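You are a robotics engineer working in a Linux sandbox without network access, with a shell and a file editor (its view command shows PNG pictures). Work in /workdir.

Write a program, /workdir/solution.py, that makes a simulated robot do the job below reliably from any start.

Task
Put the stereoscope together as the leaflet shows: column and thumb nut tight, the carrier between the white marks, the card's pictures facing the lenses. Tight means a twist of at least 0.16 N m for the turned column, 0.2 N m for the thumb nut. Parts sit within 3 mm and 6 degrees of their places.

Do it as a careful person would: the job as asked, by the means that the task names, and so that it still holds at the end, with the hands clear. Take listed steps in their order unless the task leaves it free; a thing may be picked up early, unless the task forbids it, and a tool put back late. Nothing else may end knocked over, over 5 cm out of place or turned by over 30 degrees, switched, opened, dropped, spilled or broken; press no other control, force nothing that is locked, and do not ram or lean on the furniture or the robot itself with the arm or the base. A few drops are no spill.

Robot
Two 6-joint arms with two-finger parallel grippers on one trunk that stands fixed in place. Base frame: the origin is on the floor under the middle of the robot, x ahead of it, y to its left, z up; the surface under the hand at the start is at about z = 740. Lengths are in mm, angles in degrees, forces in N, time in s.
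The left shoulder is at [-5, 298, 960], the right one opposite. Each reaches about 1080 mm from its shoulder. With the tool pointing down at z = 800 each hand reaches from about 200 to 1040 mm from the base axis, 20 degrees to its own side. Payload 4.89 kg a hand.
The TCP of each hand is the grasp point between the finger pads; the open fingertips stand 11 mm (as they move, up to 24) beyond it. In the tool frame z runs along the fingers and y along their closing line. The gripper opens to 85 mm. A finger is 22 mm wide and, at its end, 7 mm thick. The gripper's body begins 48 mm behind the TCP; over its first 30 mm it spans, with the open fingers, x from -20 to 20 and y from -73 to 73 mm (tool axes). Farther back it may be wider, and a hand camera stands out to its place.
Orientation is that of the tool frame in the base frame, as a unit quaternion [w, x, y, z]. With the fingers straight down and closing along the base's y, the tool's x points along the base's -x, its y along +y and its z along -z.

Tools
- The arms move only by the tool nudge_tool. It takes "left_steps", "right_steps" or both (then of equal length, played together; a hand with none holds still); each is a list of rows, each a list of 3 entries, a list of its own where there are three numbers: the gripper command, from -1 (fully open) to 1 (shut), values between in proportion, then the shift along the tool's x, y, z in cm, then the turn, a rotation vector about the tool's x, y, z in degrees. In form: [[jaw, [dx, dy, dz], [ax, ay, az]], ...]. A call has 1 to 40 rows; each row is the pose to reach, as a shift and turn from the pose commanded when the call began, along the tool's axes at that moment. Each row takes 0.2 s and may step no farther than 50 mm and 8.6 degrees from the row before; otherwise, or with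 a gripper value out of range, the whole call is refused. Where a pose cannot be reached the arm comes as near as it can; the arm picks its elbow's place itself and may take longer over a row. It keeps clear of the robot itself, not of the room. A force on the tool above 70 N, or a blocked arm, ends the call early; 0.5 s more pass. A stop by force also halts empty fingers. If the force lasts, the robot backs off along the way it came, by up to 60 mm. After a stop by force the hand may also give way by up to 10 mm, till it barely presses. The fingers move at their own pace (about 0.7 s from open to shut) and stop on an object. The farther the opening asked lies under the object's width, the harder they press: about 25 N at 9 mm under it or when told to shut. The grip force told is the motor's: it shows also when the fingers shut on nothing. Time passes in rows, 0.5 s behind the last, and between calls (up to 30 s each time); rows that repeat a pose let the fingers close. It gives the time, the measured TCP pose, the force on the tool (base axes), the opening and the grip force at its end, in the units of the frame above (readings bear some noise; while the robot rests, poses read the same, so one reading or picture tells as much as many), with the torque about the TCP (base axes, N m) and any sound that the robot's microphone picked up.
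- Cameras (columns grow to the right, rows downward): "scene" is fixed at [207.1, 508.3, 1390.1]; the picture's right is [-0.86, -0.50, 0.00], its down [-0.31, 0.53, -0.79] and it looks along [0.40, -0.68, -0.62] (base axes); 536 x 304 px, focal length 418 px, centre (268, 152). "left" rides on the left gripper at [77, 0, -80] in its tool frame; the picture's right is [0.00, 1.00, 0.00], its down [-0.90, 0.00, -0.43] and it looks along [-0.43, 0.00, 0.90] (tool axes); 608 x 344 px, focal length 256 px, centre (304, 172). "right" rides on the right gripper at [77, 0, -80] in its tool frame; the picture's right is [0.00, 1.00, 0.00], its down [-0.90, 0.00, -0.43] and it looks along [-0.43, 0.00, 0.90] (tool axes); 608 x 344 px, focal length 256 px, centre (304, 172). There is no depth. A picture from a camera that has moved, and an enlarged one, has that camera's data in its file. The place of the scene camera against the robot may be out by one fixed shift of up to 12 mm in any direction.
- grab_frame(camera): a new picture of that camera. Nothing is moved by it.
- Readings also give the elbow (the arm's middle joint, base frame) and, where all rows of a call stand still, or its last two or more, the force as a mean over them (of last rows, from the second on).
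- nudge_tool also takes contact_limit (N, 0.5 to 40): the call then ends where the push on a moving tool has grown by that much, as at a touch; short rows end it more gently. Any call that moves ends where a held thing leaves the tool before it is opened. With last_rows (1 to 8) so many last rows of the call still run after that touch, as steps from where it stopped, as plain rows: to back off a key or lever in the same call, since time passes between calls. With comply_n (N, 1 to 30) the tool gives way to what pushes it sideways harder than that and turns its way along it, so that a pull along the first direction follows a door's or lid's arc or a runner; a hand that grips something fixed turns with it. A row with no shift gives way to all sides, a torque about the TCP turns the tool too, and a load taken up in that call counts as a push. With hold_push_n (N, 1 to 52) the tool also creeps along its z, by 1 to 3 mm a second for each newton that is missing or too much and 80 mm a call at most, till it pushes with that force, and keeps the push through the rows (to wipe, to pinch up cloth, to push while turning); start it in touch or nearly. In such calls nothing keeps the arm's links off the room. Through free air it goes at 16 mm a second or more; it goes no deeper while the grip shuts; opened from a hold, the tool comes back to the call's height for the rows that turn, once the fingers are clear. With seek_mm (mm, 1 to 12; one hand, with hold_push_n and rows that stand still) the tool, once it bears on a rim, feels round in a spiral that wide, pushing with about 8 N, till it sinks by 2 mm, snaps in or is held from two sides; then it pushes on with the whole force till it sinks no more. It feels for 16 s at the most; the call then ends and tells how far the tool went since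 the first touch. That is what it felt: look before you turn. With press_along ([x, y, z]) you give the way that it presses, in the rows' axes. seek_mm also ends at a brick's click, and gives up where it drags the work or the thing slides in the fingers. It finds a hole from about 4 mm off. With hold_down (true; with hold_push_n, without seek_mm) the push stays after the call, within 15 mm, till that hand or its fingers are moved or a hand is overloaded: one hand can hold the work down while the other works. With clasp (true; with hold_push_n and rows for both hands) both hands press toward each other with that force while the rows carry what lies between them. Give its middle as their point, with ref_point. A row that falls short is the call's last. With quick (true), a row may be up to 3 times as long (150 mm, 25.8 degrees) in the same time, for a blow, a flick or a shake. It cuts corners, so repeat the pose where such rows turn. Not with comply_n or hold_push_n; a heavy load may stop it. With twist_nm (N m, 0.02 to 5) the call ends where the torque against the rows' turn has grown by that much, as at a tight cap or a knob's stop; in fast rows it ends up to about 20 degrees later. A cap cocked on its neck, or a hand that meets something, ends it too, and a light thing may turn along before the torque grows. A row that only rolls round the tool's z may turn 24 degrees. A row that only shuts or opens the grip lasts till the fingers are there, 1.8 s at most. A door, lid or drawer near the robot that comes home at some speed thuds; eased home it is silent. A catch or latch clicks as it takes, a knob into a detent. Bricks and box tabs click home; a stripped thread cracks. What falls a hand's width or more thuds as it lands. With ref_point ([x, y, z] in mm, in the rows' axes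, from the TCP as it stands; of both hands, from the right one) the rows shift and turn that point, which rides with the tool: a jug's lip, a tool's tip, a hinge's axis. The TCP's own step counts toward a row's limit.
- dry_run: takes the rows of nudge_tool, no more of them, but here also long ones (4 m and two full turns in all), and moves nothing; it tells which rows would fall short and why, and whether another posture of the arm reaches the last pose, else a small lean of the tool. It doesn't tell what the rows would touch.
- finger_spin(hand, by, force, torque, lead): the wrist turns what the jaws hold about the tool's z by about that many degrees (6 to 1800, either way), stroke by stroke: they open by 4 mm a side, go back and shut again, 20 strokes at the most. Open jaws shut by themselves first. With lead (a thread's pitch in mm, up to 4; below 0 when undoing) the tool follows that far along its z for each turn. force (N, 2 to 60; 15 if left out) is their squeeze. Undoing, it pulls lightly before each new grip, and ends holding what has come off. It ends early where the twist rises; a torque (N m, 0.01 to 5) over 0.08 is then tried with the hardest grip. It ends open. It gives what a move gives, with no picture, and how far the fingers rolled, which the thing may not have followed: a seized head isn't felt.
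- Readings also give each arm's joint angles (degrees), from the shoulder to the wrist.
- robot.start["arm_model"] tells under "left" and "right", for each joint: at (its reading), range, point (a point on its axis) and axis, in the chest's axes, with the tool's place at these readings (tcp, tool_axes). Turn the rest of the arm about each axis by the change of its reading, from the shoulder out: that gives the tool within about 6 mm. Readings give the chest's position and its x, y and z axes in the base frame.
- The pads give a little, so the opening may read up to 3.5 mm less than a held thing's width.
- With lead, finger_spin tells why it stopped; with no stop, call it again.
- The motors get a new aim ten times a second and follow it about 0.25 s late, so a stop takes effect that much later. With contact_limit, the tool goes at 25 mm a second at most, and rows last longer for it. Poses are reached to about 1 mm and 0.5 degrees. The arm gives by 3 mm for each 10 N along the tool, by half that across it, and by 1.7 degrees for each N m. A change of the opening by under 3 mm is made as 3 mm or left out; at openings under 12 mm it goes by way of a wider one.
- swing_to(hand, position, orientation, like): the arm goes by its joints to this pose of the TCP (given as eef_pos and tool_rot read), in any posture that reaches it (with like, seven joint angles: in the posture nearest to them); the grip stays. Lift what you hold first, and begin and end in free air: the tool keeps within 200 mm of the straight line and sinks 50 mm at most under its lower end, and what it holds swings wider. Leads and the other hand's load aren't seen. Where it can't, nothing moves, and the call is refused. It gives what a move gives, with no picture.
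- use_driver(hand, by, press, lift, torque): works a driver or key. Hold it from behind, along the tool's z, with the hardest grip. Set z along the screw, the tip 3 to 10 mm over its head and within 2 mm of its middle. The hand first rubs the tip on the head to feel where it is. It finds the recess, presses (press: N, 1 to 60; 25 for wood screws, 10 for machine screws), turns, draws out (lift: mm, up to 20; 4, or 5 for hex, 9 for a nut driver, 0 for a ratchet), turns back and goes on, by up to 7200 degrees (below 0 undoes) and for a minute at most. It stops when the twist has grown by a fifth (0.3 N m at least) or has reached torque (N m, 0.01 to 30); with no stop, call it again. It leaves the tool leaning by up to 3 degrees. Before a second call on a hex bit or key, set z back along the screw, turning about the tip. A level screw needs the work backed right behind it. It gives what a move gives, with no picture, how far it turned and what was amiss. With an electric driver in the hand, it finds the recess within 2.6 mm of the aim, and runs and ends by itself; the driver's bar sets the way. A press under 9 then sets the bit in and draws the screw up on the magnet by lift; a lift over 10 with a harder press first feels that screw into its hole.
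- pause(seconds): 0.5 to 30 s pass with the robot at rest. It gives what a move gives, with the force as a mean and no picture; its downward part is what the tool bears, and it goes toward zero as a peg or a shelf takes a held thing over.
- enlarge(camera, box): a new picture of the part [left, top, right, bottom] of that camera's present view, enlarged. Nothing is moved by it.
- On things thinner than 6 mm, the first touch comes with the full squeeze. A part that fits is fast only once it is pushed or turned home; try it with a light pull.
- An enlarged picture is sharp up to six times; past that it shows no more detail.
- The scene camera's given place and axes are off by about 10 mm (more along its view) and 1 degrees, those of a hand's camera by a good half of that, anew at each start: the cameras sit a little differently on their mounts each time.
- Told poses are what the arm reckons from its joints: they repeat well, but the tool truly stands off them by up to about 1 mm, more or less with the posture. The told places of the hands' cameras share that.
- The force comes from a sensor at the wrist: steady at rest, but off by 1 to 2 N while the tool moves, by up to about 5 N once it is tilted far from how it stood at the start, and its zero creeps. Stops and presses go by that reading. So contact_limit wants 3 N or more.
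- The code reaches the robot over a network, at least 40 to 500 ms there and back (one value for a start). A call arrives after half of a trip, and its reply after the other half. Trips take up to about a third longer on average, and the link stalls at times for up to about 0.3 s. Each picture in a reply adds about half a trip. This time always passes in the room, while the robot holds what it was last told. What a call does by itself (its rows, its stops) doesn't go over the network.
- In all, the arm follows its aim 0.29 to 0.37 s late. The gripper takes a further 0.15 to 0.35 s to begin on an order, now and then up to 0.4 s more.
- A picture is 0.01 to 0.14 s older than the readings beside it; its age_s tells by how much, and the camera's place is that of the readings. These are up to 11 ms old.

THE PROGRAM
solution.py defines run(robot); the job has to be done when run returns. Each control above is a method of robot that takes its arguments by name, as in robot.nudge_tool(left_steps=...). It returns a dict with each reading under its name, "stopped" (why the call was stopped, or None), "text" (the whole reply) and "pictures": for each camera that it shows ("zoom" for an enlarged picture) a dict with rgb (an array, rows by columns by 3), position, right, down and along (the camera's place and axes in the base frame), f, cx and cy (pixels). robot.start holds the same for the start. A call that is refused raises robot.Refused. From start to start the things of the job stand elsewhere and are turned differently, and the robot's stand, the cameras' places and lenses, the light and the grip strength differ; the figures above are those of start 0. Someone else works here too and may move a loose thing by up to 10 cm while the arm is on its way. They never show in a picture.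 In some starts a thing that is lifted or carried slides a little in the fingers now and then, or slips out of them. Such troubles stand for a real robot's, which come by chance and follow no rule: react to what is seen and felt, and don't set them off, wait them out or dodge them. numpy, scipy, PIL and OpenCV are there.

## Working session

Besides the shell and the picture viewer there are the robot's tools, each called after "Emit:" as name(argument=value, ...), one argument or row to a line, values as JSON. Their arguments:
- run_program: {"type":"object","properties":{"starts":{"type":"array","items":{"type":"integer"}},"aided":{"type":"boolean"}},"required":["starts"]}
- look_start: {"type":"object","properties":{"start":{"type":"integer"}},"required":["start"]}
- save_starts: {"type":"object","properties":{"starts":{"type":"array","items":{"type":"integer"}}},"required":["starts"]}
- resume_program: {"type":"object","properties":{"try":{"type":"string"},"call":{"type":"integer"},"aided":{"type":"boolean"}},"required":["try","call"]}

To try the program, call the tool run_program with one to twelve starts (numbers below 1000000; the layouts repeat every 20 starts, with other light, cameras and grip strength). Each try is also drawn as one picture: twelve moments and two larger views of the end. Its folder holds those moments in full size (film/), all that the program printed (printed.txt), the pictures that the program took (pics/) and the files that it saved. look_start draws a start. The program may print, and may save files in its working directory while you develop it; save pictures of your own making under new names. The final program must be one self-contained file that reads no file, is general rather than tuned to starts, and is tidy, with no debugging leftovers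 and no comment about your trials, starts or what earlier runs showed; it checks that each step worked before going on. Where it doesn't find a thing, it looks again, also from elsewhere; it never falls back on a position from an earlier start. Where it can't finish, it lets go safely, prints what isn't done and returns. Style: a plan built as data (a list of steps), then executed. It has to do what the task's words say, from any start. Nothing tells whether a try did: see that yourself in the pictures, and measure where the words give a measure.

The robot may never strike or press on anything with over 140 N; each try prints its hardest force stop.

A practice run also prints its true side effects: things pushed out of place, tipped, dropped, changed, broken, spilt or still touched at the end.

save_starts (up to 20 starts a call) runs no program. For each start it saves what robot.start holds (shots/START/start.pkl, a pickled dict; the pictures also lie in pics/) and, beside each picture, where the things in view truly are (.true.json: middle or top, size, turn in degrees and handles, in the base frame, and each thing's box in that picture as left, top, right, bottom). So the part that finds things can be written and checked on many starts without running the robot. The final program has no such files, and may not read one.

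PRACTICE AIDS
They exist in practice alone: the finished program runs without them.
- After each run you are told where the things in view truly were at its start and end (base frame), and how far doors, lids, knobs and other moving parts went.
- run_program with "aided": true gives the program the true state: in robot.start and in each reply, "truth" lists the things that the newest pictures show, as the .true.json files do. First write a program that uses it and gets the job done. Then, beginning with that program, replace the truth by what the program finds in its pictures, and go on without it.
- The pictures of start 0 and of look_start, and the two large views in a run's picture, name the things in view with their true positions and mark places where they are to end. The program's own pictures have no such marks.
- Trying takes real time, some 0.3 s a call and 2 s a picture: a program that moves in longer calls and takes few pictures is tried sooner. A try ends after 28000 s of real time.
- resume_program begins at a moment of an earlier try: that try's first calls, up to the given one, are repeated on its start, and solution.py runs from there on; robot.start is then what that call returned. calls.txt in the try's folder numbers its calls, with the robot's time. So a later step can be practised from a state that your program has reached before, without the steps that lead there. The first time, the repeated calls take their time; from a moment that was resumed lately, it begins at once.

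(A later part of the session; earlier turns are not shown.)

```bash
cd /workdir; sed -n 261,620p runs/027_start47/log.txt | grep -v "quick': True" | cut -c1-200
```

```text
  confirm#44 rail n=3 0.81 last=0.81 d=[-0.1  0.2  0.5 -0.   0.1 -0.2] at=[ 468.9 -173.1  862. ] yaw=68.9 tilt=0.4 ERR=[0.5 0.3 1.9] T69/0
    call228 t=498.7 r  {'contact_limit': 8} pos=[438.1, -252.5, 974.8] F=[0.2, 0.0, 0.2] T=0.0 o=13.9  
    call229 t=500.3 r  {} pos=[437.4, -251.4, 975.4] F=[0.9, 0.0, 1.5] T=0.01 o=13.9  
    call230 t=501.8 r  {} pos=[437.9, -252.2, 974.9] F=[0.0, 0.2, 0.8] T=0.0 o=13.9  
    call231 t=505.5 r  {'contact_limit': 3.5} pos=[437.7, -252.9, 961.0] F=[-0.4, -0.1, 2.6] T=0.02 o=13.9 stopped in row 15 (right hand): the force on the tool changed by as much as was asked; the 
  lower: 1.0 [-0.4 -0.5  1.  -0.2 -0.2 -0.1] 
    call232 t=506.8 r  {} pos=[437.7, -252.9, 961.0] F=[0.1, 0.3, 2.1] T=0.01 o=28.1  
    call233 t=508.7 r  {} pos=[437.8, -252.1, 1031.5] F=[0.1, 0.2, 1.3] T=-0.01 o=28.1  
  examine#45 board n=1 e=0.83 c=0.47 d=[ 0.5 -1.4  0.4 -0.4 -0.2 -0.3] at=[ 439.7 -252.4  872.4] yaw=68.6 tilt=0.5 ERR=[1.4 0.6 0.4] T-111/0
  examine#46 board n=1 e=0.83 c=0.46 d=[ 0.9 -0.9 -0.4 -0.5  0.  -0.2] at=[ 439.8 -252.4  872.6] yaw=68.6 tilt=0.7 ERR=[1.4 0.7 0.6] T-111/0
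  fits: board True [ 0.5 -1.4  0.4 -0.4 -0.2 -0.3] 
===== lens 1 t 508.7 call 234
  confirm#47 board n=2 0.80 last=0.85 d=[-0.7  0.4  0.4 -0.2  0.4  0.2] at=[ 439.1 -252.9  872.4] yaw=68.7 tilt=0.5 ERR=[1.1 0.4 0.4] T-111/0
  examine#48 lens n=1 e=0.84 c=0.21 d=[-0.6 -0.9 -0.2  0.5 -0.4 -1.2] at=[ 657.8 -397.1  745.5] yaw=-4.2 tilt=0.8 ERR=[ 0.4 -0.3 -0.5] T-3/0
    call242 t=522.2 r  {} pos=[657.3, -396.9, 888.4] F=[0.5, 0.2, 1.7] T=-0.01 o=20.0  
  confirm#49 lens n=2 0.86 last=0.88 d=[ 0.3  0.5  0.8 -0.2  0.7  0.3] at=[ 658.1 -396.7  746.2] yaw=-3.9 tilt=0.2 ERR=[1.1 0.2 0.2] T-3/0
    call244 t=527.2 r  {'contact_limit': 5} pos=[658.0, -396.4, 819.5] F=[0.6, -0.2, 0.6] T=0.01 o=20.0  
  confirm#50 lens n=3 0.87 last=0.85 d=[-0.  -0.  -0.  -0.  -0.1  0.1] at=[ 658.1 -396.7  746.2] yaw=-3.8 tilt=0.2 ERR=[1.1 0.2 0.2] T-3/0
    call246 t=529.0 r pause {'seconds': 0.8} pos=[657.9, -396.4, 819.6] F=[0.3, -0.2, 0.6] T=0.01 o=20.0  
  weigh: -0.62 
    call247 t=530.3 r  {} pos=[657.9, -396.4, 819.6] F=[0.3, -0.7, 0.7] T=0.01 o=6.1  
  take: right (0, 0, 60) reach 11 lean 0 cost 0.32 opening 6.1 share 0.84 TRUE-in-tool=[-0.7 -0.9 40.6] est=[-0.3  0.  40.4] T-4/0 est-4/0 
    call249 t=533.3 r  {} pos=[657.9, -396.6, 887.9] F=[0.4, -0.2, 1.2] T=-0.01 o=6.1  
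    call250 t=534.8 r pause {'seconds': 0.8} pos=[657.9, -396.5, 887.8] F=[0.5, -0.4, 0.8] T=-0.01 o=6.1  
  weigh: -1.05 
    call251 t=539.5 r  {'quick': False} pos=[445.7, -205.0, 1058.2] F=[0.0, -0.5, 0.7] T=0.0 o=6.1  
  grip#51 lens share=0.86/0.84 change=[-0.1  3.1  0.4  2.9  0.1  0.1] seen-grip=[ 0.2 -4.  -1.4 -2.4 -0.1 -0.2] TRUE-in-tool=[ 0.6 -0.2 40.2] est=[ 1.  -0.1 40. ] T69/0 est69/3
    call253 t=543.2 r  {'quick': False, 'contact_limit': 6} pos=[409.1, -240.1, 1032.4] F=[1.5, 0.3, 1.7] T=-0.01 o=6.1  
  confirm#52 board n=3 0.78 last=0.73 d=[-0.  -0.1  0.1 -0.1  0.  -0. ] at=[ 439.1 -252.9  872.5] yaw=68.7 tilt=0.5 ERR=[1.1 0.4 0.5] T-111/0
    call255 t=545.3 r  {'contact_limit': 8} pos=[409.6, -241.0, 1023.9] F=[0.1, -0.2, 1.0] T=0.01 o=6.1  
    call256 t=546.8 r  {} pos=[409.9, -240.9, 1024.2] F=[0.7, 0.6, 1.1] T=0.01 o=6.1  
    call257 t=549.1 r  {'contact_limit': 3.5} pos=[409.3, -241.1, 1019.0] F=[0.3, 0.2, 2.1] T=0.01 o=6.1 stopped in row 8 (right hand): the force on the tool changed by as much as was asked; the  
  lower: 54.0 [-0.1  0.4 54.   0.3  0.  -0.1] 
    call258 t=550.2 r  {'contact_limit': 8} pos=[408.0, -240.9, 1021.8] F=[0.7, 0.4, 0.9] T=0.0 o=6.1  
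    call259 t=552.1 r  {'contact_limit': 3.5} pos=[407.8, -240.9, 1018.8] F=[0.6, -0.1, 0.8] T=0.0 o=6.1 stopped in row 6 (right hand): the force on the tool changed by as much as was asked; the  
  lower: 53.8 [-0.4  0.1 53.8 -0.4  0.   0. ] 
    call260 t=553.4 r  {'contact_limit': 8} pos=[411.0, -241.7, 1021.7] F=[0.2, 0.2, 1.1] T=0.0 o=6.1  
    call261 t=555.0 r  {} pos=[411.0, -241.7, 1021.7] F=[0.3, 0.7, 0.4] T=-0.01 o=6.1  
    call262 t=556.5 r  {} pos=[410.1, -240.8, 1022.4] F=[0.1, 0.3, 0.6] T=-0.01 o=6.1  
    call263 t=558.2 r  {'contact_limit': 3.5} pos=[411.0, -241.7, 1018.8] F=[0.9, 0.2, 2.0] T=0.0 o=6.1 stopped in row 5 (right hand): the force on the tool changed by as much as was asked; the  
  lower: 53.8 [ 0.  -0.6 53.8  0.2  0.  -0.1] 
    call264 t=559.6 r  {'contact_limit': 8} pos=[407.2, -240.4, 1022.1] F=[0.8, 0.6, 0.6] T=-0.01 o=6.1  
    call265 t=561.1 r  {} pos=[406.9, -240.5, 1021.9] F=[0.7, -0.1, 1.0] T=0.0 o=6.1  
    call266 t=562.6 r  {} pos=[407.7, -240.0, 1022.3] F=[0.6, 1.0, 1.4] T=-0.01 o=6.1  
    call267 t=564.5 r  {'contact_limit': 3.5} pos=[407.4, -240.2, 1019.0] F=[0.2, 0.0, 1.1] T=0.0 o=6.1 stopped in row 6 (right hand): the force on the tool changed by as much as was asked; the  
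  lower: 54.0 [ 0.1  0.3 54.  -0.1 -0.   0. ] 
    call268 t=565.8 r  {'contact_limit': 8} pos=[410.9, -241.9, 1021.6] F=[0.4, 0.3, 0.8] T=-0.01 o=6.1  
    call269 t=567.7 r  {'contact_limit': 3.5} pos=[411.1, -241.9, 1019.1] F=[0.2, 0.3, 1.5] T=0.0 o=6.1 stopped in row 6 (right hand): the force on the tool changed by as much as was asked; the  
  lower: 54.1 [-0.1 -0.2 54.1 -0.1 -0.   0. ] 
    call270 t=568.8 r  {'contact_limit': 8} pos=[409.7, -241.5, 1021.9] F=[0.2, 0.6, 0.6] T=0.0 o=6.1  
    call271 t=570.3 r  {} pos=[409.3, -240.7, 1021.5] F=[0.7, 0.4, 0.7] T=-0.02 o=6.1  
    call272 t=571.9 r  {} pos=[409.5, -241.7, 1022.3] F=[0.6, 0.9, 1.1] T=-0.01 o=6.1  
    call273 t=573.9 r  {'contact_limit': 3.5} pos=[409.1, -240.9, 1018.8] F=[0.2, 0.1, 1.4] T=0.01 o=6.1 stopped in row 7 (right hand): the force on the tool changed by as much as was asked; the  
  lower: 53.8 [ 0.1  0.2 53.8 -0.1 -0.   0. ] 
    call274 t=591.2 r  {'hold_push_n': 6, 'seek_mm': 3} pos=[411.1, -239.9, 1018.8] F=[-1.1, 0.1, 8.8] T=-0.02 o=6.1  
  feel: 53.8 [ 1.8 -1.5 53.8 -0.3 -0.1 -0.8] 
    call275 t=592.5 r  {} pos=[411.5, -240.8, 1032.3] F=[0.5, 0.6, 0.9] T=-0.01 o=6.1  
    call276 t=594.2 r  {'quick': False} pos=[444.4, -204.7, 1058.1] F=[0.1, 0.1, 1.1] T=0.0 o=6.1  
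  grip#53 lens share=0.86/0.84 change=[-0.  0. -0. -0. -0.  0.] seen-grip=[ 0.2 -4.  -1.4 -2.4 -0.1 -0.2] TRUE-in-tool=[ 0.2 -0.7 40.1] est=[ 1.  -0.1 40. ] T69/3 est69/0
    call278 t=597.9 r  {'quick': False, 'contact_limit': 6} pos=[409.0, -240.5, 1033.5] F=[0.3, -0.1, 0.9] T=0.0 o=6.1  
  confirm#54 board n=4 0.76 last=0.61 d=[ 0.   0.   0.   0.1 -0.  -0.1] at=[ 439.1 -252.9  872.5] yaw=68.6 tilt=0.5 ERR=[0.1 0.4 0.5] T-112/0
    call280 t=600.2 r  {'contact_limit': 8} pos=[409.1, -240.4, 1023.8] F=[0.5, -0.1, 1.4] T=0.01 o=6.1  
    call281 t=601.7 r  {} pos=[410.5, -241.0, 1024.3] F=[0.5, 0.6, 1.9] T=-0.01 o=6.1  
    call282 t=603.3 r  {} pos=[408.9, -240.7, 1024.1] F=[-0.2, -0.5, 1.2] T=-0.01 o=6.1  
    call283 t=605.6 r  {'contact_limit': 3.5} pos=[409.0, -240.6, 1018.8] F=[0.2, 0.3, 2.8] T=0.0 o=6.1 stopped in row 8 (right hand): the force on the tool changed by as much as was asked; the  
  lower: 53.8 [-0.1  0.2 53.8 -0.3 -0.2 -0. ] 
    call284 t=606.8 r  {'contact_limit': 8} pos=[409.0, -240.6, 1021.7] F=[-0.2, 0.0, 0.2] T=0.0 o=6.1  
    call285 t=608.7 r  {'contact_limit': 3.5} pos=[409.0, -239.9, 1018.9] F=[-0.2, 0.5, 1.6] T=0.0 o=6.1 stopped in row 6 (right hand): the force on the tool changed by as much as was asked; the  
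  lower: 53.9 [ 0.1 -0.1 53.9  0.   0.2 -0. ] 
    call286 t=609.8 r  {'contact_limit': 8} pos=[410.7, -240.6, 1021.6] F=[0.4, 0.0, 0.1] T=0.0 o=6.1  
    call287 t=611.4 r  {} pos=[410.4, -240.8, 1021.2] F=[0.6, 0.0, 0.6] T=0.0 o=6.1  
    call288 t=612.9 r  {} pos=[410.1, -240.8, 1021.9] F=[0.1, 0.8, 0.8] T=-0.02 o=6.1  
    call289 t=614.8 r  {'contact_limit': 3.5} pos=[410.1, -240.8, 1018.8] F=[0.0, 0.5, 1.8] T=0.0 o=6.1 stopped in row 6 (right hand): the force on the tool changed by as much as was asked; the  
  lower: 53.8 [-0.4  0.3 53.8  0.   0.2 -0. ] 
    call290 t=616.0 r  {'contact_limit': 8} pos=[408.3, -240.4, 1022.1] F=[0.8, 1.0, 1.0] T=-0.02 o=6.1  
    call291 t=618.0 r  {'contact_limit': 3.5} pos=[408.5, -240.2, 1018.8] F=[0.2, 0.1, 1.4] T=0.0 o=6.1 stopped in row 7 (right hand): the force on the tool changed by as much as was asked; the  
  lower: 53.8 [ 0.5 -0.5 53.8  0.1 -0.4 -0. ] 
    call292 t=619.3 r  {'contact_limit': 8} pos=[410.7, -241.1, 1021.9] F=[0.3, 1.1, 1.2] T=-0.02 o=6.1  
    call293 t=620.8 r  {} pos=[411.5, -240.2, 1022.0] F=[0.4, 0.9, 0.8] T=-0.01 o=6.1  
    call294 t=622.3 r  {} pos=[410.6, -240.8, 1021.8] F=[-0.1, 0.4, 0.7] T=-0.01 o=6.1  
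    call295 t=624.1 r  {'contact_limit': 3.5} pos=[411.1, -241.3, 1018.9] F=[0.5, 0.2, 1.9] T=0.0 o=6.1 stopped in row 5 (right hand): the force on the tool changed by as much as was asked; the  
  lower: 53.9 [-0.5  0.1 53.9  0.   0.2 -0. ] 
    call296 t=625.2 r  {'contact_limit': 8} pos=[409.7, -240.8, 1022.1] F=[0.7, 0.0, 1.8] T=-0.02 o=6.1  
    call297 t=626.7 r  {} pos=[409.2, -240.1, 1022.2] F=[0.1, 0.4, 0.8] T=-0.01 o=6.1  
    call298 t=628.2 r  {} pos=[409.9, -241.0, 1021.4] F=[0.4, 0.6, 1.6] T=0.0 o=6.1  
    call299 t=630.1 r  {'contact_limit': 3.5} pos=[409.4, -240.2, 1018.9] F=[0.3, 0.7, 1.8] T=0.0 o=6.1 stopped in row 6 (right hand): the force on the tool changed by as much as was asked; the  
  lower: 53.9 [-0.1  0.3 53.9  0.   0.2 -0. ] 
    call300 t=647.4 r  {'hold_push_n': 6, 'seek_mm': 3} pos=[411.4, -240.0, 1018.4] F=[-1.6, 0.9, 8.7] T=-0.02 o=6.1  
  feel: 53.4 [ 1.6 -1.3 53.4  0.2  0.1 -0.7] 
    call301 t=648.8 r  {} pos=[411.2, -239.8, 1033.1] F=[0.3, 0.0, 0.8] T=-0.02 o=6.1  
    call302 t=650.4 r  {'quick': False} pos=[445.1, -205.2, 1058.3] F=[0.5, 0.0, 1.7] T=-0.01 o=6.1  
  grip#55 lens share=0.85/0.84 change=[-0.  0. -0. -0. -0.  0.] seen-grip=[ 0.2 -4.  -1.4 -2.4 -0.1 -0.2] TRUE-in-tool=[-0.4 -1.  40.4] est=[ 1.  -0.1 40. ] T69/3 est69/0
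    call304 t=654.1 r  {'quick': False, 'contact_limit': 6} pos=[409.9, -240.5, 1033.4] F=[0.8, 0.5, 1.5] T=0.0 o=6.1  
  confirm#56 board n=5 0.74 last=0.60 d=[ 0.1  0.   0.   0.1 -0.  -0.1] at=[ 439.1 -252.8  872.5] yaw=68.6 tilt=0.4 ERR=[0.1 0.4 0.5] T-112/0
    call306 t=656.4 r  {'contact_limit': 8} pos=[408.7, -241.4, 1023.8] F=[1.1, 0.1, 1.9] T=0.0 o=6.1  
    call307 t=658.0 r  {} pos=[409.8, -242.1, 1024.3] F=[0.1, 0.6, 0.9] T=-0.01 o=6.1  
    call308 t=659.5 r  {} pos=[409.6, -241.1, 1024.4] F=[0.8, 0.5, 1.4] T=0.0 o=6.1  
    call309 t=661.8 r  {'contact_limit': 3.5} pos=[409.1, -241.3, 1018.7] F=[0.3, -0.2, 1.7] T=0.0 o=6.1 stopped in row 8 (right hand): the force on the tool changed by as much as was asked; the  
  lower: 53.7 [ 0.6 -0.2 53.7 -0.2 -0.3 -0.1] 
    call310 t=662.9 r  {'contact_limit': 8} pos=[408.2, -241.8, 1021.6] F=[0.2, 0.7, 1.4] T=-0.01 o=6.1  
    call311 t=664.5 r  {} pos=[408.3, -240.8, 1021.8] F=[0.5, 1.1, 0.9] T=-0.02 o=6.1  
    call312 t=666.4 r  {'contact_limit': 3.5} pos=[408.9, -241.1, 1018.8] F=[0.2, -0.1, 1.6] T=-0.01 o=6.1 stopped in row 7 (right hand): the force on the tool changed by as much as was asked; the  
  lower: 53.8 [ 0.2 -0.4 53.8  0.   0.1 -0.1] 
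    call313 t=667.6 r  {'contact_limit': 8} pos=[409.3, -242.1, 1021.6] F=[0.4, 0.4, 0.9] T=-0.01 o=6.1  
    call314 t=669.1 r  {} pos=[410.0, -241.7, 1022.0] F=[0.3, 0.4, 1.5] T=-0.01 o=6.1  
    call315 t=671.1 r  {'contact_limit': 3.5} pos=[410.0, -241.9, 1019.0] F=[0.5, 0.2, 2.3] T=0.0 o=6.1 stopped in row 6 (right hand): the force on the tool changed by as much as was asked; the  
  lower: 54.0 [ 0.3 -0.3 54.  -0.2 -0.3  0.4] 
    call316 t=672.4 r  {'contact_limit': 8} pos=[407.4, -241.4, 1021.5] F=[1.2, 0.1, 1.3] T=-0.01 o=6.1  
    call317 t=673.9 r  {} pos=[408.0, -241.1, 1021.8] F=[0.6, -0.4, 1.8] T=0.01 o=6.1  
    call318 t=675.5 r  {} pos=[407.8, -240.7, 1021.7] F=[0.6, 0.7, 1.4] T=-0.01 o=6.1  
    call319 t=682.9 r  {'contact_limit': 3.5} pos=[406.8, -241.2, 964.8] F=[0.3, 1.7, 1.4] T=0.01 o=6.1 stopped in row 34 (right hand): the force on the tool changed by as much as was asked; the 
  lower: -0.2 [-0.6  0.7 -0.2  0.2  0.  -0.1] 
    call320 t=684.3 r  {} pos=[406.8, -241.2, 964.8] F=[1.1, 0.9, 1.2] T=0.0 o=20.0  
    call321 t=686.2 r  {} pos=[404.1, -240.0, 1034.5] F=[0.7, 1.0, 1.0] T=-0.02 o=20.0  
  examine#57 lens n=1 e=0.88 c=0.54 d=[-0.9 -1.8  0.2 -0.   0.   0.2] at=[ 411.6 -242.8  892.2] yaw=68.7 tilt=0.0 ERR=[0.6 0.2 0.2] T69/0
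  examine#58 lens n=1 e=0.88 c=0.53 d=[-0.  -2.6  2.   0.5  0.2  0.2] at=[ 409.8 -242.5  893.8] yaw=68.7 tilt=0.7 ERR=[-0.7  0.5  1.8] T69/0
  fits: lens 1 True [-0.9 -1.8  0.2 -0.   0.   0.2] 
===== lens 2 t 686.2 call 322
  confirm#59 board n=2 0.76 last=0.84 d=[-0.7 -1.4  0.8 -0.2  0.5  0.3] at=[ 440.2 -254.   872.8] yaw=68.9 tilt=0.5 ERR=[1.2 0.3 0.8] T-111/0
  examine#60 lens n=1 e=0.81 c=0.56 d=[-0.9 -0.  -0.1  0.3  0.7 -2. ] at=[ 652.8 -487.1  746.1] yaw=-4.2 tilt=0.5 ERR=[0.8 0.1 0.1] T-3/0
    call330 t=700.6 r  {} pos=[655.0, -450.6, 889.1] F=[1.6, 0.5, 0.6] T=-0.09 o=20.0  
  confirm#61 lens n=2 0.86 last=0.86 d=[-0.1 -0.2 -0.2  0.  -0.   0.2] at=[ 652.7 -487.4  745.9] yaw=-4.0 tilt=0.5 ERR=[ 0.7 -0.1 -0.1] T-3/0
    call332 t=705.3 r  {'contact_limit': 5} pos=[653.4, -479.9, 824.8] F=[0.4, 0.5, 0.6] T=-0.03 o=20.0  
    call333 t=706.8 r  {} pos=[653.2, -478.9, 824.7] F=[1.0, -0.4, 1.6] T=-0.07 o=20.0  
  confirm#62 lens n=3 0.87 last=0.84 d=[ 0.1  0.2 -0.   0.2 -0.1  0. ] at=[ 652.8 -487.2  745.8] yaw=-4.0 tilt=0.3 ERR=[ 0.7 -0.  -0.2] T-3/0
    call335 t=708.6 r pause {'seconds': 0.8} pos=[653.2, -478.9, 824.7] F=[0.7, -0.1, 1.3] T=-0.05 o=20.0  
  weigh: -1.53 
    call336 t=710.2 r  {} pos=[653.7, -479.9, 824.6] F=[0.9, 0.6, 0.8] T=-0.06 o=6.1  
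  take: right (0, 0, 60) reach 4 lean 24 cost 1.70 opening 6.1 share 0.78 TRUE-in-tool=[12.8 -1.2 44.2] est=[11.9  0.  44.8] T-4/0 est-4/0 
    call338 t=713.2 r  {} pos=[653.4, -479.7, 892.8] F=[1.5, 0.4, 0.2] T=-0.1 o=6.1  
    call339 t=714.6 r pause {'seconds': 0.8} pos=[653.4, -479.7, 892.7] F=[1.1, 0.3, 0.2] T=-0.08 o=6.1  
  weigh: -0.16 
    call340 t=719.5 r  {'quick': False} pos=[391.9, -190.2, 1062.4] F=[0.8, -0.3, 1.3] T=-0.01 o=6.1  
  grip#63 lens share=0.89/0.78 change=[ 0. -0.  0.  0. -0.  0.] seen-grip=[ 0.  -0.8 -0.5 -0.1  0.  -0.1] TRUE-in-tool=[12.8 -0.3 45.1] est=[11.9  0.  44.8] T69/0 est69/0
    call342 t=726.3 r  {'quick': False, 'contact_limit': 6} pos=[462.8, -261.1, 1038.6] F=[0.8, 0.4, 1.3] T=-0.03 o=6.1  
  confirm#64 board n=3 0.77 last=0.79 d=[ 0.1  0.1  0.2  0.   0.1 -0.1] at=[ 440.1 -254.   873. ] yaw=68.8 tilt=0.6 ERR=[1.2 0.4 1. ] T-111/0
    call344 t=728.4 r  {'contact_limit': 8} pos=[462.1, -261.7, 1029.8] F=[0.8, 0.0, 0.8] T=-0.02 o=6.1  
    call345 t=736.3 r  {'contact_limit': 3.5} pos=[462.7, -262.2, 971.0] F=[1.3, -0.4, 1.8] T=0.01 o=6.1 stopped in row 36 (right hand): the force on the tool changed by as much as was asked; the 
  lower: 0.3 [ 0.  -0.6  0.3 -0.2  0.2 -0.1] 
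    call346 t=737.6 r  {} pos=[462.7, -262.2, 971.0] F=[1.1, -0.3, 1.2] T=0.0 o=20.0  
    call347 t=739.6 r  {} pos=[435.8, -251.7, 1034.7] F=[1.4, -0.1, 0.9] T=-0.04 o=20.0  
  examine#65 lens n=1 e=0.84 c=0.59 d=[ 0.2 -0.3  0.1  0.  -0.   0.1] at=[ 469.4 -264.9  892.1] yaw=68.9 tilt=0.0 ERR=[1.4 0.1 0.1] T69/0
  examine#66 lens n=1 e=0.85 c=0.60 d=[ 0.2  1.   0.7 -0.4 -0.3  0.2] at=[ 468.8 -264.6  893. ] yaw=68.9 tilt=0.6 ERR=[0.5 0.5 1. ] T69/0
  fits: lens 2 True [ 0.2 -0.3  0.1  0.  -0.   0.1] 
===== fin t 739.6 call 348
  confirm#67 rail n=2 0.82 last=0.83 d=[-0.3 -0.2  1.2 -0.1  0.2  1. ] at=[ 469.  -173.4  861.2] yaw=69.8 tilt=0.2 ERR=[ 0.4 -0.   1.2] T70/0
  examine#68 fin n=1 e=0.72 c=0.62 d=[-0.1 -0.5 -0.3 -0.1  0.   0.1] at=[531.1 155.4 739.7] yaw=-3.7 tilt=0.0 ERR=[ 0.1  0.4 -0.3] T-4/0
    call356 t=753.6 r  {} pos=[531.4, 155.2, 868.5] F=[0.7, 0.3, 1.0] T=-0.01 o=20.0  
  confirm#69 fin n=2 0.74 last=0.76 d=[ 0.2  0.2  0.2 -0.   0.  -0.3] at=[531.4 155.6 739.9] yaw=-4.0 tilt=0.0 ERR=[ 0.4  0.6 -0.1] T-4/0
    call358 t=758.7 r  {'contact_limit': 5} pos=[531.4, 155.9, 799.0] F=[0.6, 0.9, 1.8] T=0.0 o=20.0  
    call359 t=760.2 r  {} pos=[531.5, 155.4, 798.0] F=[1.5, 0.9, 1.2] T=0.0 o=20.0  
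  confirm#70 fin n=3 0.80 last=0.87 d=[ 0.1 -0.   0.1  0.  -0.  -0. ] at=[531.4 155.6 739.9] yaw=-4.0 tilt=0.0 ERR=[ 0.4  0.6 -0.1] T-4/0
    call361 t=762.1 r pause {'seconds': 0.8} pos=[531.5, 155.3, 798.0] F=[1.1, 0.8, 1.4] T=0.0 o=20.0  
  weigh: -1.46 
    call362 t=763.4 r  {} pos=[531.5, 155.4, 798.0] F=[1.1, 0.0, 1.3] T=0.01 o=6.1  
  take: right (0, 0, 46) reach 12 lean 0 cost 0.14 opening 6.1 share 0.87 TRUE-in-tool=[ 0.6 -0.3 28. ] est=[ 0.2  0.  28.1] T-4/0 est-4/0 
    call364 t=765.4 r  {} pos=[531.1, 155.3, 828.3] F=[0.4, 0.1, 0.7] T=-0.01 o=6.1  
    call365 t=766.8 r pause {'seconds': 0.8} pos=[531.1, 155.4, 828.2] F=[0.1, 0.5, 0.4] T=-0.01 o=6.1  
  weigh: -0.47 
    call366 t=771.9 r  {'quick': False} pos=[416.6, -182.7, 985.5] F=[-0.4, 0.8, 1.0] T=-0.01 o=6.1  
  grip#71 fin share=0.89/0.87 change=[-0. -0. -0. -0.  0. -0.] seen-grip=[ 0.1  0.3 -0.   0.4 -0.4  0.2] TRUE-in-tool=[ 0.6  0.4 28.5] est=[ 0.2  0.  28.1] T70/0 est70/0
    call368 t=775.7 r  {'quick': False, 'contact_limit': 6} pos=[452.1, -218.1, 960.3] F=[0.6, 1.2, 0.7] T=0.0 o=6.1  
  confirm#72 rail n=3 0.80 last=0.70 d=[-0.1 -0.   0.1 -0.   0.  -0. ] at=[ 468.9 -173.5  861.3] yaw=69.8 tilt=0.2 ERR=[ 0.4 -0.1  1.2] T70/0
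    call370 t=778.1 r  {'contact_limit': 8} pos=[450.4, -222.9, 945.5] F=[0.9, 0.1, 1.4] T=0.0 o=6.1  
    call371 t=779.6 r  {} pos=[450.7, -222.9, 944.7] F=[0.3, 0.3, 1.5] T=0.0 o=6.1  
    call372 t=783.5 r  {'contact_limit': 3.5} pos=[450.7, -222.6, 930.1] F=[0.7, 0.1, 2.7] T=0.01 o=6.1 stopped in row 16 (right hand): the force on the tool changed by as much as was asked; the 
  lower: 0.0 [0.5 0.2 0.  0.  0.1 0.4] 
    call373 t=784.9 r  {} pos=[450.7, -222.6, 930.1] F=[1.0, 0.3, 2.1] T=0.0 o=20.0  
    call374 t=786.8 r  {} pos=[449.8, -223.3, 1000.3] F=[0.0, 0.6, 1.3] T=-0.02 o=20.0  
  examine#73 fin n=1 e=0.87 c=0.23 d=[ 0.5  0.1  0.   0.  -0.   0.2] at=[ 450.7 -222.8  872. ] yaw=70.1 tilt=0.0 ERR=[0.7 0.2 0. ] T70/0
  examine#74 fin n=1 e=0.88 c=0.23 d=[ 0.6 -0.  -0.1  0.  -0.9 -0.2] at=[ 450.9 -222.2  872. ] yaw=70.0 tilt=0.8 ERR=[ 0.8  0.4 -0. ] T70/0
  fits: fin True [ 0.5  0.1  0.   0.  -0.   0.2] 
===== carrier t 786.8 call 375
  confirm#75 rail n=2 0.90 last=0.90 d=[ 0.4  0.9  0.7  0.4 -0.1  0. ] at=[ 468.2 -172.9  860.7] yaw=69.8 tilt=0.4 ERR=[-0.3  0.5  0.7] T70/0
  examine#76 carrier n=1 e=0.74 c=0.85 d=[-0.9  0.8 -0.4  0.   0.   0.1] at=[718.8 -17.9 739.8] yaw=58.8 tilt=0.1 ERR=[-0.3  0.  -0.2] T59/0
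    call384 t=802.3 r  {} pos=[719.3, -18.4, 848.6] F=[0.6, -0.8, 1.6] T=-0.01 o=36.0  
  confirm#77 carrier n=2 0.71 last=0.70 d=[ 0.4 -0.2  0.7 -0.1  0.  -0. ] at=[719.1 -17.7 740.5] yaw=58.7 tilt=0.1 ERR=[0.  0.3 0.5] T59/0
    call386 t=807.4 r  {'contact_limit': 5} pos=[719.0, -17.8, 779.1] F=[0.6, 0.0, 1.3] T=-0.01 o=36.0  
  confirm#78 carrier n=3 0.72 last=0.73 d=[-0.  -0.1  0.1 -0.1  0.   0. ] at=[719.1 -17.8 740.6] yaw=58.8 tilt=0.1 ERR=[0.1 0.2 0.6] T59/0
    call388 t=809.4 r pause {'seconds': 0.8} pos=[719.0, -17.8, 779.1] F=[0.5, 0.0, 1.6] T=-0.01 o=36.0  
  weigh: -1.54 
    call389 t=810.8 r  {} pos=[719.0, -17.8, 779.1] F=[0.6, 0.3, 1.5] T=-0.01 o=22.0  
  take: right (0, 0, 19) reach 4.5 lean 0 cost 0.29 opening 22.0 share 0.77 TRUE-in-tool=[-0.1 -0.2 10.1] est=[-0.1  0.   9.5] T59/0 est59/0 
    call391 t=812.8 r  {} pos=[719.0, -17.8, 809.2] F=[0.1, 0.1, 0.3] T=-0.02 o=22.0  
    call392 t=814.2 r pause {'seconds': 0.8} pos=[719.0, -17.8, 809.2] F=[0.3, 0.2, 0.4] T=-0.03 o=22.0  
  weigh: -0.3 
    call393 t=817.9 r  {'quick': False} pos=[466.6, -43.5, 953.1] F=[1.0, 0.1, 1.4] T=-0.02 o=22.0  
  grip#79 carrier share=0.88/0.77 change=[-0.  -0.9 -1.4 -1.2 -0.   0. ] seen-grip=[ 0.1 -0.8 -0.5 -0.4  0.1 -0.2] TRUE-in-tool=[-0.5 -0.3 10.1] est=[-0.4 -0.1 10.9] T70/0 est70/2
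    call395 t=821.6 r  {'quick': False, 'contact_limit': 6} pos=[502.4, -78.9, 929.8] F=[0.3, 0.5, 0.7] T=-0.02 o=22.0  
  confirm#80 rail n=3 0.86 last=0.78 d=[-0.1 -0.   0.3 -0.1  0.  -0.1] at=[ 468.2 -172.9  861. ] yaw=69.8 tilt=0.3 ERR=[-0.3  0.4  1. ] T70/0
    call397 t=823.9 r  {'contact_limit': 8} pos=[502.6, -78.8, 916.6] F=[1.0, -0.2, 1.3] T=0.0 o=22.0  
    call398 t=828.2 r  {'contact_limit': 3.5} pos=[502.8, -78.8, 899.6] F=[0.7, 0.6, 2.5] T=0.0 o=22.0 stopped in row 18 (right hand): the force on the tool changed by as much as was asked; the 
  lower: -0.3 [ 0.2 -0.2 -0.3 -0.1  0.1  0.1] 
    call399 t=829.5 r  {} pos=[502.8, -78.8, 899.6] F=[0.6, 0.3, 1.4] T=0.01 o=36.0  
    call400 t=831.5 r  {} pos=[504.1, -79.2, 969.4] F=[0.7, 0.3, 1.5] T=-0.01 o=36.0  
  examine#81 carrier n=1 e=0.83 c=0.43 d=[ 0.4 -0.7 -0.4 -0.2  0.  -0.3] at=[503.6 -78.9 859.6] yaw=69.5 tilt=0.2 ERR=[ 1.5  0.1 -0.4] T70/0
  examine#82 carrier n=1 e=0.83 c=0.43 d=[ 0.3 -0.6 -0.4 -0.3 -0.  -0.4] at=[503.7 -79.  859.3] yaw=69.5 tilt=0.4 ERR=[ 1.5  0.1 -0.7] T70/0
  fits: carrier True [ 0.4 -0.7 -0.4 -0.2  0.  -0.3] 
===== card t 831.5 call 401
  confirm#83 carrier n=2 0.70 last=0.80 d=[-1.   0.4 -0.4 -0.6  0.3  0.4] at=[502.9 -79.7 859.6] yaw=69.9 tilt=0.7 ERR=[ 0.6 -0.5 -0.4] T70/0
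  examine#84 card n=1 e=0.88 c=0.83 d=[  0.1  -1.3  -0.5  -0.1  -0.  179.8] at=[ 724.7 -446.5  746.7] yaw=176.3 tilt=0.8 ERR=[ 0.3 -0.4  1.2] T-3/0
  examine#85 card n=1 e=0.88 c=0.85 d=[ 0.   0.1 -0.3  0.   0.1  0.1] at=[ 724.7 -446.6  746.4] yaw=176.3 tilt=0.7 ERR=[ 0.2 -0.4  0.9] T-3/0
    call411 t=848.8 r  {} pos=[726.2, -429.0, 906.3] F=[1.1, 0.5, 1.8] T=-0.05 o=20.0  
  confirm#86 card n=2 0.80 last=0.70 d=[ 0.3  0.1 -0.4  0.2  0.1  0.2] at=[ 724.3 -446.7  746. ] yaw=176.6 tilt=0.7 ERR=[-0.2 -0.4  0.5] T-3/0
    call413 t=853.8 r  {'contact_limit': 5} pos=[724.7, -443.4, 837.9] F=[0.6, 0.6, 1.3] T=-0.02 o=20.0  
  confirm#87 card n=3 0.80 last=0.77 d=[-0.  -0.  -0.1  0.   0.   0. ] at=[ 724.3 -446.7  745.9] yaw=176.6 tilt=0.6 ERR=[-0.3 -0.4  0.4] T-3/0
    call415 t=855.6 r pause {'seconds': 0.8} pos=[724.7, -443.3, 837.9] F=[0.9, 0.2, 1.0] T=-0.03 o=20.0  
  weigh: -1.25 
    call416 t=857.1 r  {} pos=[724.9, -443.5, 838.0] F=[1.8, -0.1, 1.3] T=0.01 o=2.0  
  take: right (0, 0, 78) reach 10 lean 12 cost 0.87 opening 2.0 share 0.83 TRUE-in-tool=[-7.1  0.7 46.5] est=[-6.6  0.  47.2] T-3/0 est176/0 
    call418 t=859.8 r  {} pos=[724.5, -443.6, 886.0] F=[1.5, 0.1, 0.9] T=-0.06 o=2.0  
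    call419 t=861.2 r pause {'seconds': 0.8} pos=[724.5, -443.6, 885.8] F=[1.3, 0.2, 1.1] T=-0.05 o=2.0  
  weigh: -0.97 
    call420 t=867.8 r  {'quick': False} pos=[470.4, -45.4, 1050.1] F=[0.6, 0.4, 1.2] T=0.0 o=2.0  
  grip#88 card share=0.74/0.83 change=[ 0. -0.  0. -0. -0. -0.] seen-grip=[ 0.7  1.2  0.4  0.8 -0.3 -0.1] TRUE-in-tool=[-7.3 -0.5 46.6] est=[-6.6  0.  47.2] T-110/0 est70/0
    call422 t=871.5 r  {'quick': False, 'contact_limit': 6} pos=[505.1, -80.3, 1024.8] F=[0.6, 0.4, 2.0] T=0.02 o=2.0  
  confirm#89 carrier n=3 0.71 last=0.42 d=[-0.4 -0.1 -0.4 -0.   0.3 -0.1] at=[502.8 -80.  859.2] yaw=69.8 tilt=0.9 ERR=[ 0.6 -0.6 -0.8] T70/0
    call424 t=873.6 r  {'contact_limit': 8} pos=[505.8, -81.0, 1014.8] F=[-0.3, -0.1, 0.8] T=-0.01 o=2.0  
    call425 t=879.7 r  {'contact_limit': 3.5} pos=[505.5, -80.8, 976.2] F=[0.2, 0.0, 2.6] T=-0.01 o=2.0 stopped in row 27 (right hand): the force on the tool changed by as much as was asked; the 
  lower: 0.1 [-0.   0.1  0.1 -0.  -0.   0.2] 
    call426 t=881.0 r  {} pos=[505.5, -80.8, 976.1] F=[0.3, -0.2, 2.0] T=-0.02 o=20.0  
    call427 t=883.0 r  {} pos=[518.9, -86.0, 1044.5] F=[0.7, 0.3, 1.3] T=0.0 o=20.0  
  examine#90 card n=1 e=0.92 c=0.16 d=[-0.1 -1.1  0.  -0.   0.3  0. ] at=[503.7 -80.2 884. ] yaw=69.8 tilt=0.3 ERR=[ 0.8  0.  -0.5] T-110/0
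  examine#91 card n=1 e=0.92 c=0.16 d=[-0.1 -1.4  0.2 -0.1  0.3 -0.2] at=[503.9 -80.3 884.3] yaw=69.8 tilt=0.3 ERR=[ 0.9 -0.  -0.2] T-110/0
  fits: card True [-0.1 -1.1  0.  -0.   0.3  0. ] 
===== inspect t 883.0 call 428
  confirm#92 rail n=4 0.75 last=0.73 d=[-0.2 -1.   0.4 -0.2 -0.   0. ] at=[ 469.1 -173.5  861.4] yaw=69.8 tilt=0.1 ERR=[ 0.5 -0.1  1.4] T70/0
  examine#93 hood n=4 e=0.69 c=0.72 d=[-0.3  0.7  1.4  0.2  0.3 -0.5] at=[ 427.6 -284.3  873.4] yaw=69.3 tilt=0.3 ERR=[ 0.8 -0.2  1.2] T70/0
  examine#94 hood n=4 e=0.73 c=0.73 d=[-1.1  0.2  1.2  0.9  1.   0.1] at=[ 426.9 -284.7  873.8] yaw=68.9 tilt=1.5 ERR=[ 0.7 -0.3  1.5] T70/0
  fits: hood True [-0.3  0.7  1.4  0.2  0.3 -0.5] 
  examine#95 board n=4 e=0.65 c=0.48 d=[-0.8 -0.8  0.2 -0.3  0.4 -1. ] at=[ 440.3 -254.3  872.2] yaw=68.8 tilt=0.5 ERR=[1.2 0.  0.2] T-111/0
  examine#96 board n=4 e=0.65 c=0.48 d=[-0.4 -0.3 -0.7 -0.2 -0.   0.1] at=[ 440.3 -254.4  872.3] yaw=68.9 tilt=0.6 ERR=[ 1.2 -0.   0.3] T-111/0
  fits: board True [-0.8 -0.8  0.2 -0.3  0.4 -1. ] 
  examine#97 lens n=4 e=0.76 c=0.63 d=[-0.2 -0.2 -0.1 -0.   0.   0.1] at=[ 411.5 -243.2  891.9] yaw=69.0 tilt=0.0 ERR=[ 0.5 -0.2 -0.1] T69/0
  examine#98 lens n=4 e=0.76 c=0.63 d=[-0.4 -0.1 -0.3 -0.1  0.   0.2] at=[ 411.5 -243.3  891.9] yaw=69.0 tilt=0.1 ERR=[ 0.5 -0.2 -0.1] T69/0
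  fits: lens 1 True [-0.2 -0.2 -0.1 -0.   0.   0.1] 
  examine#99 lens n=4 e=0.74 c=0.61 d=[ 0.2  0.2  0.2 -0.1  0.  -0.3] at=[ 469.  -265.   892.2] yaw=68.6 tilt=0.1 ERR=[1.  0.  0.2] T69/0
  examine#100 lens n=4 e=0.74 c=0.63 d=[-0.5 -0.2  0.2 -0.6  0.3 -0.2] at=[ 469.3 -265.4  892.3] yaw=68.7 tilt=0.7 ERR=[ 1.1 -0.1  0.3] T69/0
  fits: lens 2 True [ 0.2  0.2  0.2 -0.1  0.  -0.3] 
  examine#101 fin n=4 e=0.60 c=0.64 d=[ 0.1 -0.3  0.4 -0.3 -0.   0.5] at=[ 451.1 -223.3  872.4] yaw=70.3 tilt=0.3 ERR=[ 1.  -0.3  0.4] T70/0
  examine#102 fin n=4 e=0.60 c=0.63 d=[-0.4 -0.8  0.5 -0.6 -0.   0.2] at=[ 451.3 -223.4  872.5] yaw=70.3 tilt=0.6 ERR=[ 1.  -0.3  0.5] T70/0
  fits: fin True [ 0.1 -0.3  0.4 -0.3 -0.   0.5] 
  examine#103 carrier n=4 e=0.61 c=0.55 d=[-0.3  0.3  1.8 -0.3 -0.   0.1] at=[503.1 -79.9 861.8] yaw=69.9 tilt=0.3 ERR=[1.  0.2 1.8] T70/0
  examine#104 carrier n=4 e=0.62 c=0.55 d=[ 0.3 -0.2  2.7  0.3 -0.7  0.1] at=[503.1 -79.8 861.9] yaw=69.9 tilt=0.4 ERR=[0.9 0.2 1.9] T70/0
  fits: carrier True [-0.3  0.3  1.8 -0.3 -0.   0.1] 
  examine#105 card n=4 e=0.84 c=0.35 d=[ -0.3  -0.9   0.6   0.3   0.3 179.8] at=[503.8 -80.4 884.6] yaw=-110.2 tilt=0.2 ERR=[ 0.7 -0.2  0.1] T-110/0
  examine#106 card n=4 e=0.84 c=0.34 d=[  -0.4   -0.2    0.6   -0.1   -0.4 -180. ] at=[503.7 -80.6 884.7] yaw=-110.2 tilt=0.4 ERR=[ 0.7 -0.3  0.2] T-110/0
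  examine#107 card n=2 e=0.83 c=0.78 d=[ 0.7 -0.3  0.1 -0.1 -0.2 -0.2] at=[503.5 -79.2 884.1] yaw=69.8 tilt=0.2 ERR=[ 0.4  0.6 -0.4] T-110/0
  examine#108 card n=2 e=0.83 c=0.78 d=[ 1.3  0.5  0.2 -0.2 -0.8 -0. ] at=[503.7 -78.8 884.2] yaw=69.7 tilt=0.6 ERR=[ 0.4  0.8 -0.3] T-110/0
  fits: card True [ 0.7 -0.3  0.1 -0.1 -0.2 -0.2] 
#### The stereoscope is put together.
```

```bash
cd /workdir; cat dev/m.py; cat dev/tools.py | head -60; ls runs/027_start47/pics | head -20; ls runs/027_start47/pics | wc -l; python3 dev/m.py runs/027_start47 84 86 88 90 105 107
```

```text
import sys
from PIL import Image
R=sys.argv[1]; ims=[Image.open(f'{R}/fit{int(n):03d}.jpg' if n.isdigit() else f'{R}/{n}').convert('RGB').resize((608,344)) for n in sys.argv[2:]]
c=2 if len(ims)>1 else 1
M=Image.new('RGB',(608*c,344*((len(ims)+c-1)//c)))
for i,im in enumerate(ims): M.paste(im,(608*(i%c),344*(i//c)))
M.save('/workdir/dev/t.png')
import glob,pickle,json,sys,os
from PIL import Image
src=''.join(open(f).read() for f in sorted(glob.glob('/workdir/dev/src/[0-9]*.py')))
exec(compile(src,'/workdir/dev/_all.py','exec')); open('/workdir/dev/_all.py','w').write(src)
np.set_printoptions(precision=2,suppress=True,linewidth=170)
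def overlay(view,bodies,up=1,label=''):
    im=(255*(view.rgb/255.)**0.7).astype(np.uint8); im=cv2.resize(im,None,fx=up,fy=up,interpolation=cv2.INTER_CUBIC) if up!=1 else im.copy()
    for b in bodies:
        t=Trace(view,b,1.0)
        if not t.count: continue
        m,tr=t.match(np.zeros(t.count),max(.5,1/t.scale))
        for p,w in zip(t.pixels,tr/t.weight):
            cv2.circle(im,tuple(int(round(v*16)) for v in (p+.5)*up-.5),12,(0,255,0) if w>.4 else (255,0,255),-1,cv2.LINE_AA,4)
    cv2.putText(im,label,(3,14),0,0.5,(255,255,0),1)
    return im
def montage(ims,nc,out='/workdir/dev/t.png'):
    H=max(i.shape[0] for i in ims); W=max(i.shape[1] for i in ims)
    nr=(len(ims)+nc-1)//nc; o=np.zeros((nr*H,nc*W,3),np.uint8)
    for k,i in enumerate(ims): o[k//nc*H:k//nc*H+i.shape[0],k%nc*W:k%nc*W+i.shape[1]]=i
    Image.fromarray(o).save(out)
NAMES={'iron foot':'foot','slide rail':'rail','eye hood':'hood','lens board':'board','framed lens':'lens','dividing fin':'fin','card carrier':'carrier','stereo card':'card','turned column':'column','thumb nut':'nut','slotted holder':'holder'}
def truebody(t):
    k=NAMES[t['name']]; s=SHAPES[k]
    T=shift(*t['centre'])@turn(z=t['yaw']+(90 if k=='holder' else 0))
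    if t['tilt']>45 and k=='column': T=T@turn(y=t['tilt'])
    return Body(s,T@shift(*-s.middle),kind=k)
def truths(s):
    T={}
    for c in ('scene','right','left'):
        for t in json.load(open(f'/workdir/shots/{s%20}/pics/000_{c}.true.json'))['things']:
            if t['name'] in NAMES: T[(t['name'],tuple(t['centre']))]=t
    out={}
    for k in sorted(T,reverse=True):
        b=truebody(T[k]); out[b.kind if b.kind not in out else b.kind+'2']=b
    return out
def loadpic(path):
    d=json.load(open(path+'.json')); d['rgb']=np.array(Image.open(path+'.png').convert('RGB')); return d
def survey_dir(s): return sorted(glob.glob(f'/workdir/runs/*_start{s}/survey.pkl'))[-1].rsplit('/',1)[0]
def pad_guesses(s,mount):
    d=survey_dir(s); side,tool,op70,m=pickle.load(open(d+'/tcps.pkl','rb'))[0]; out=[]
    for op,f in zip((op70-40,op70),sorted(glob.glob(d+'/pics/*_zoom.png'))):
        v=View(loadpic(f[:-4]),tool[:3,3],mount).from_tool(); out.append(Guess(Body(pad_shape(op),np.eye(4)),[v],(0.02,0.05,0.05,0.02,0.02,0.02)))
    return out
SURVEYS=[s for s in range(20,40) if s!=37]
NAMES['leaflet']='leaflet'
def truebody(t):
    k=NAMES[t['name']]; s=SHAPES[k]
    T=shift(*t['centre'])@turn(z=t['yaw']+(90 if k in('holder','leaflet') else 0))
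    if t['tilt']>45 and k=='column': T=T@turn(y=t['tilt'])
    return Body(s,T@shift(*-s.middle),kind=k)
def survey(s):
    d=pickle.load(open(survey_dir(s)+'/survey.pkl','rb')); m=Mount(); m.pose=pickle.load(open('/workdir/dev/mounts.pkl','rb'))[s]
    V=[View(p,p['tcp'],m) for p in d['pics']]
    for v,p in zip(V,d['pics']): v.screens=[Body(finger_shape(round(p['opening'])),v.tool)]
    return V,d
000_left.json
000_left.png
000_right.json
000_right.png
000_scene.json
000_scene.png
005_zoom.json
005_zoom.png
007_zoom.json
007_zoom.png
011_right.json
011_right.png
013_right.json
013_right.png
016_right.json
016_right.png
018_right.json
018_right.png
020_right.json
020_right.png
248
```

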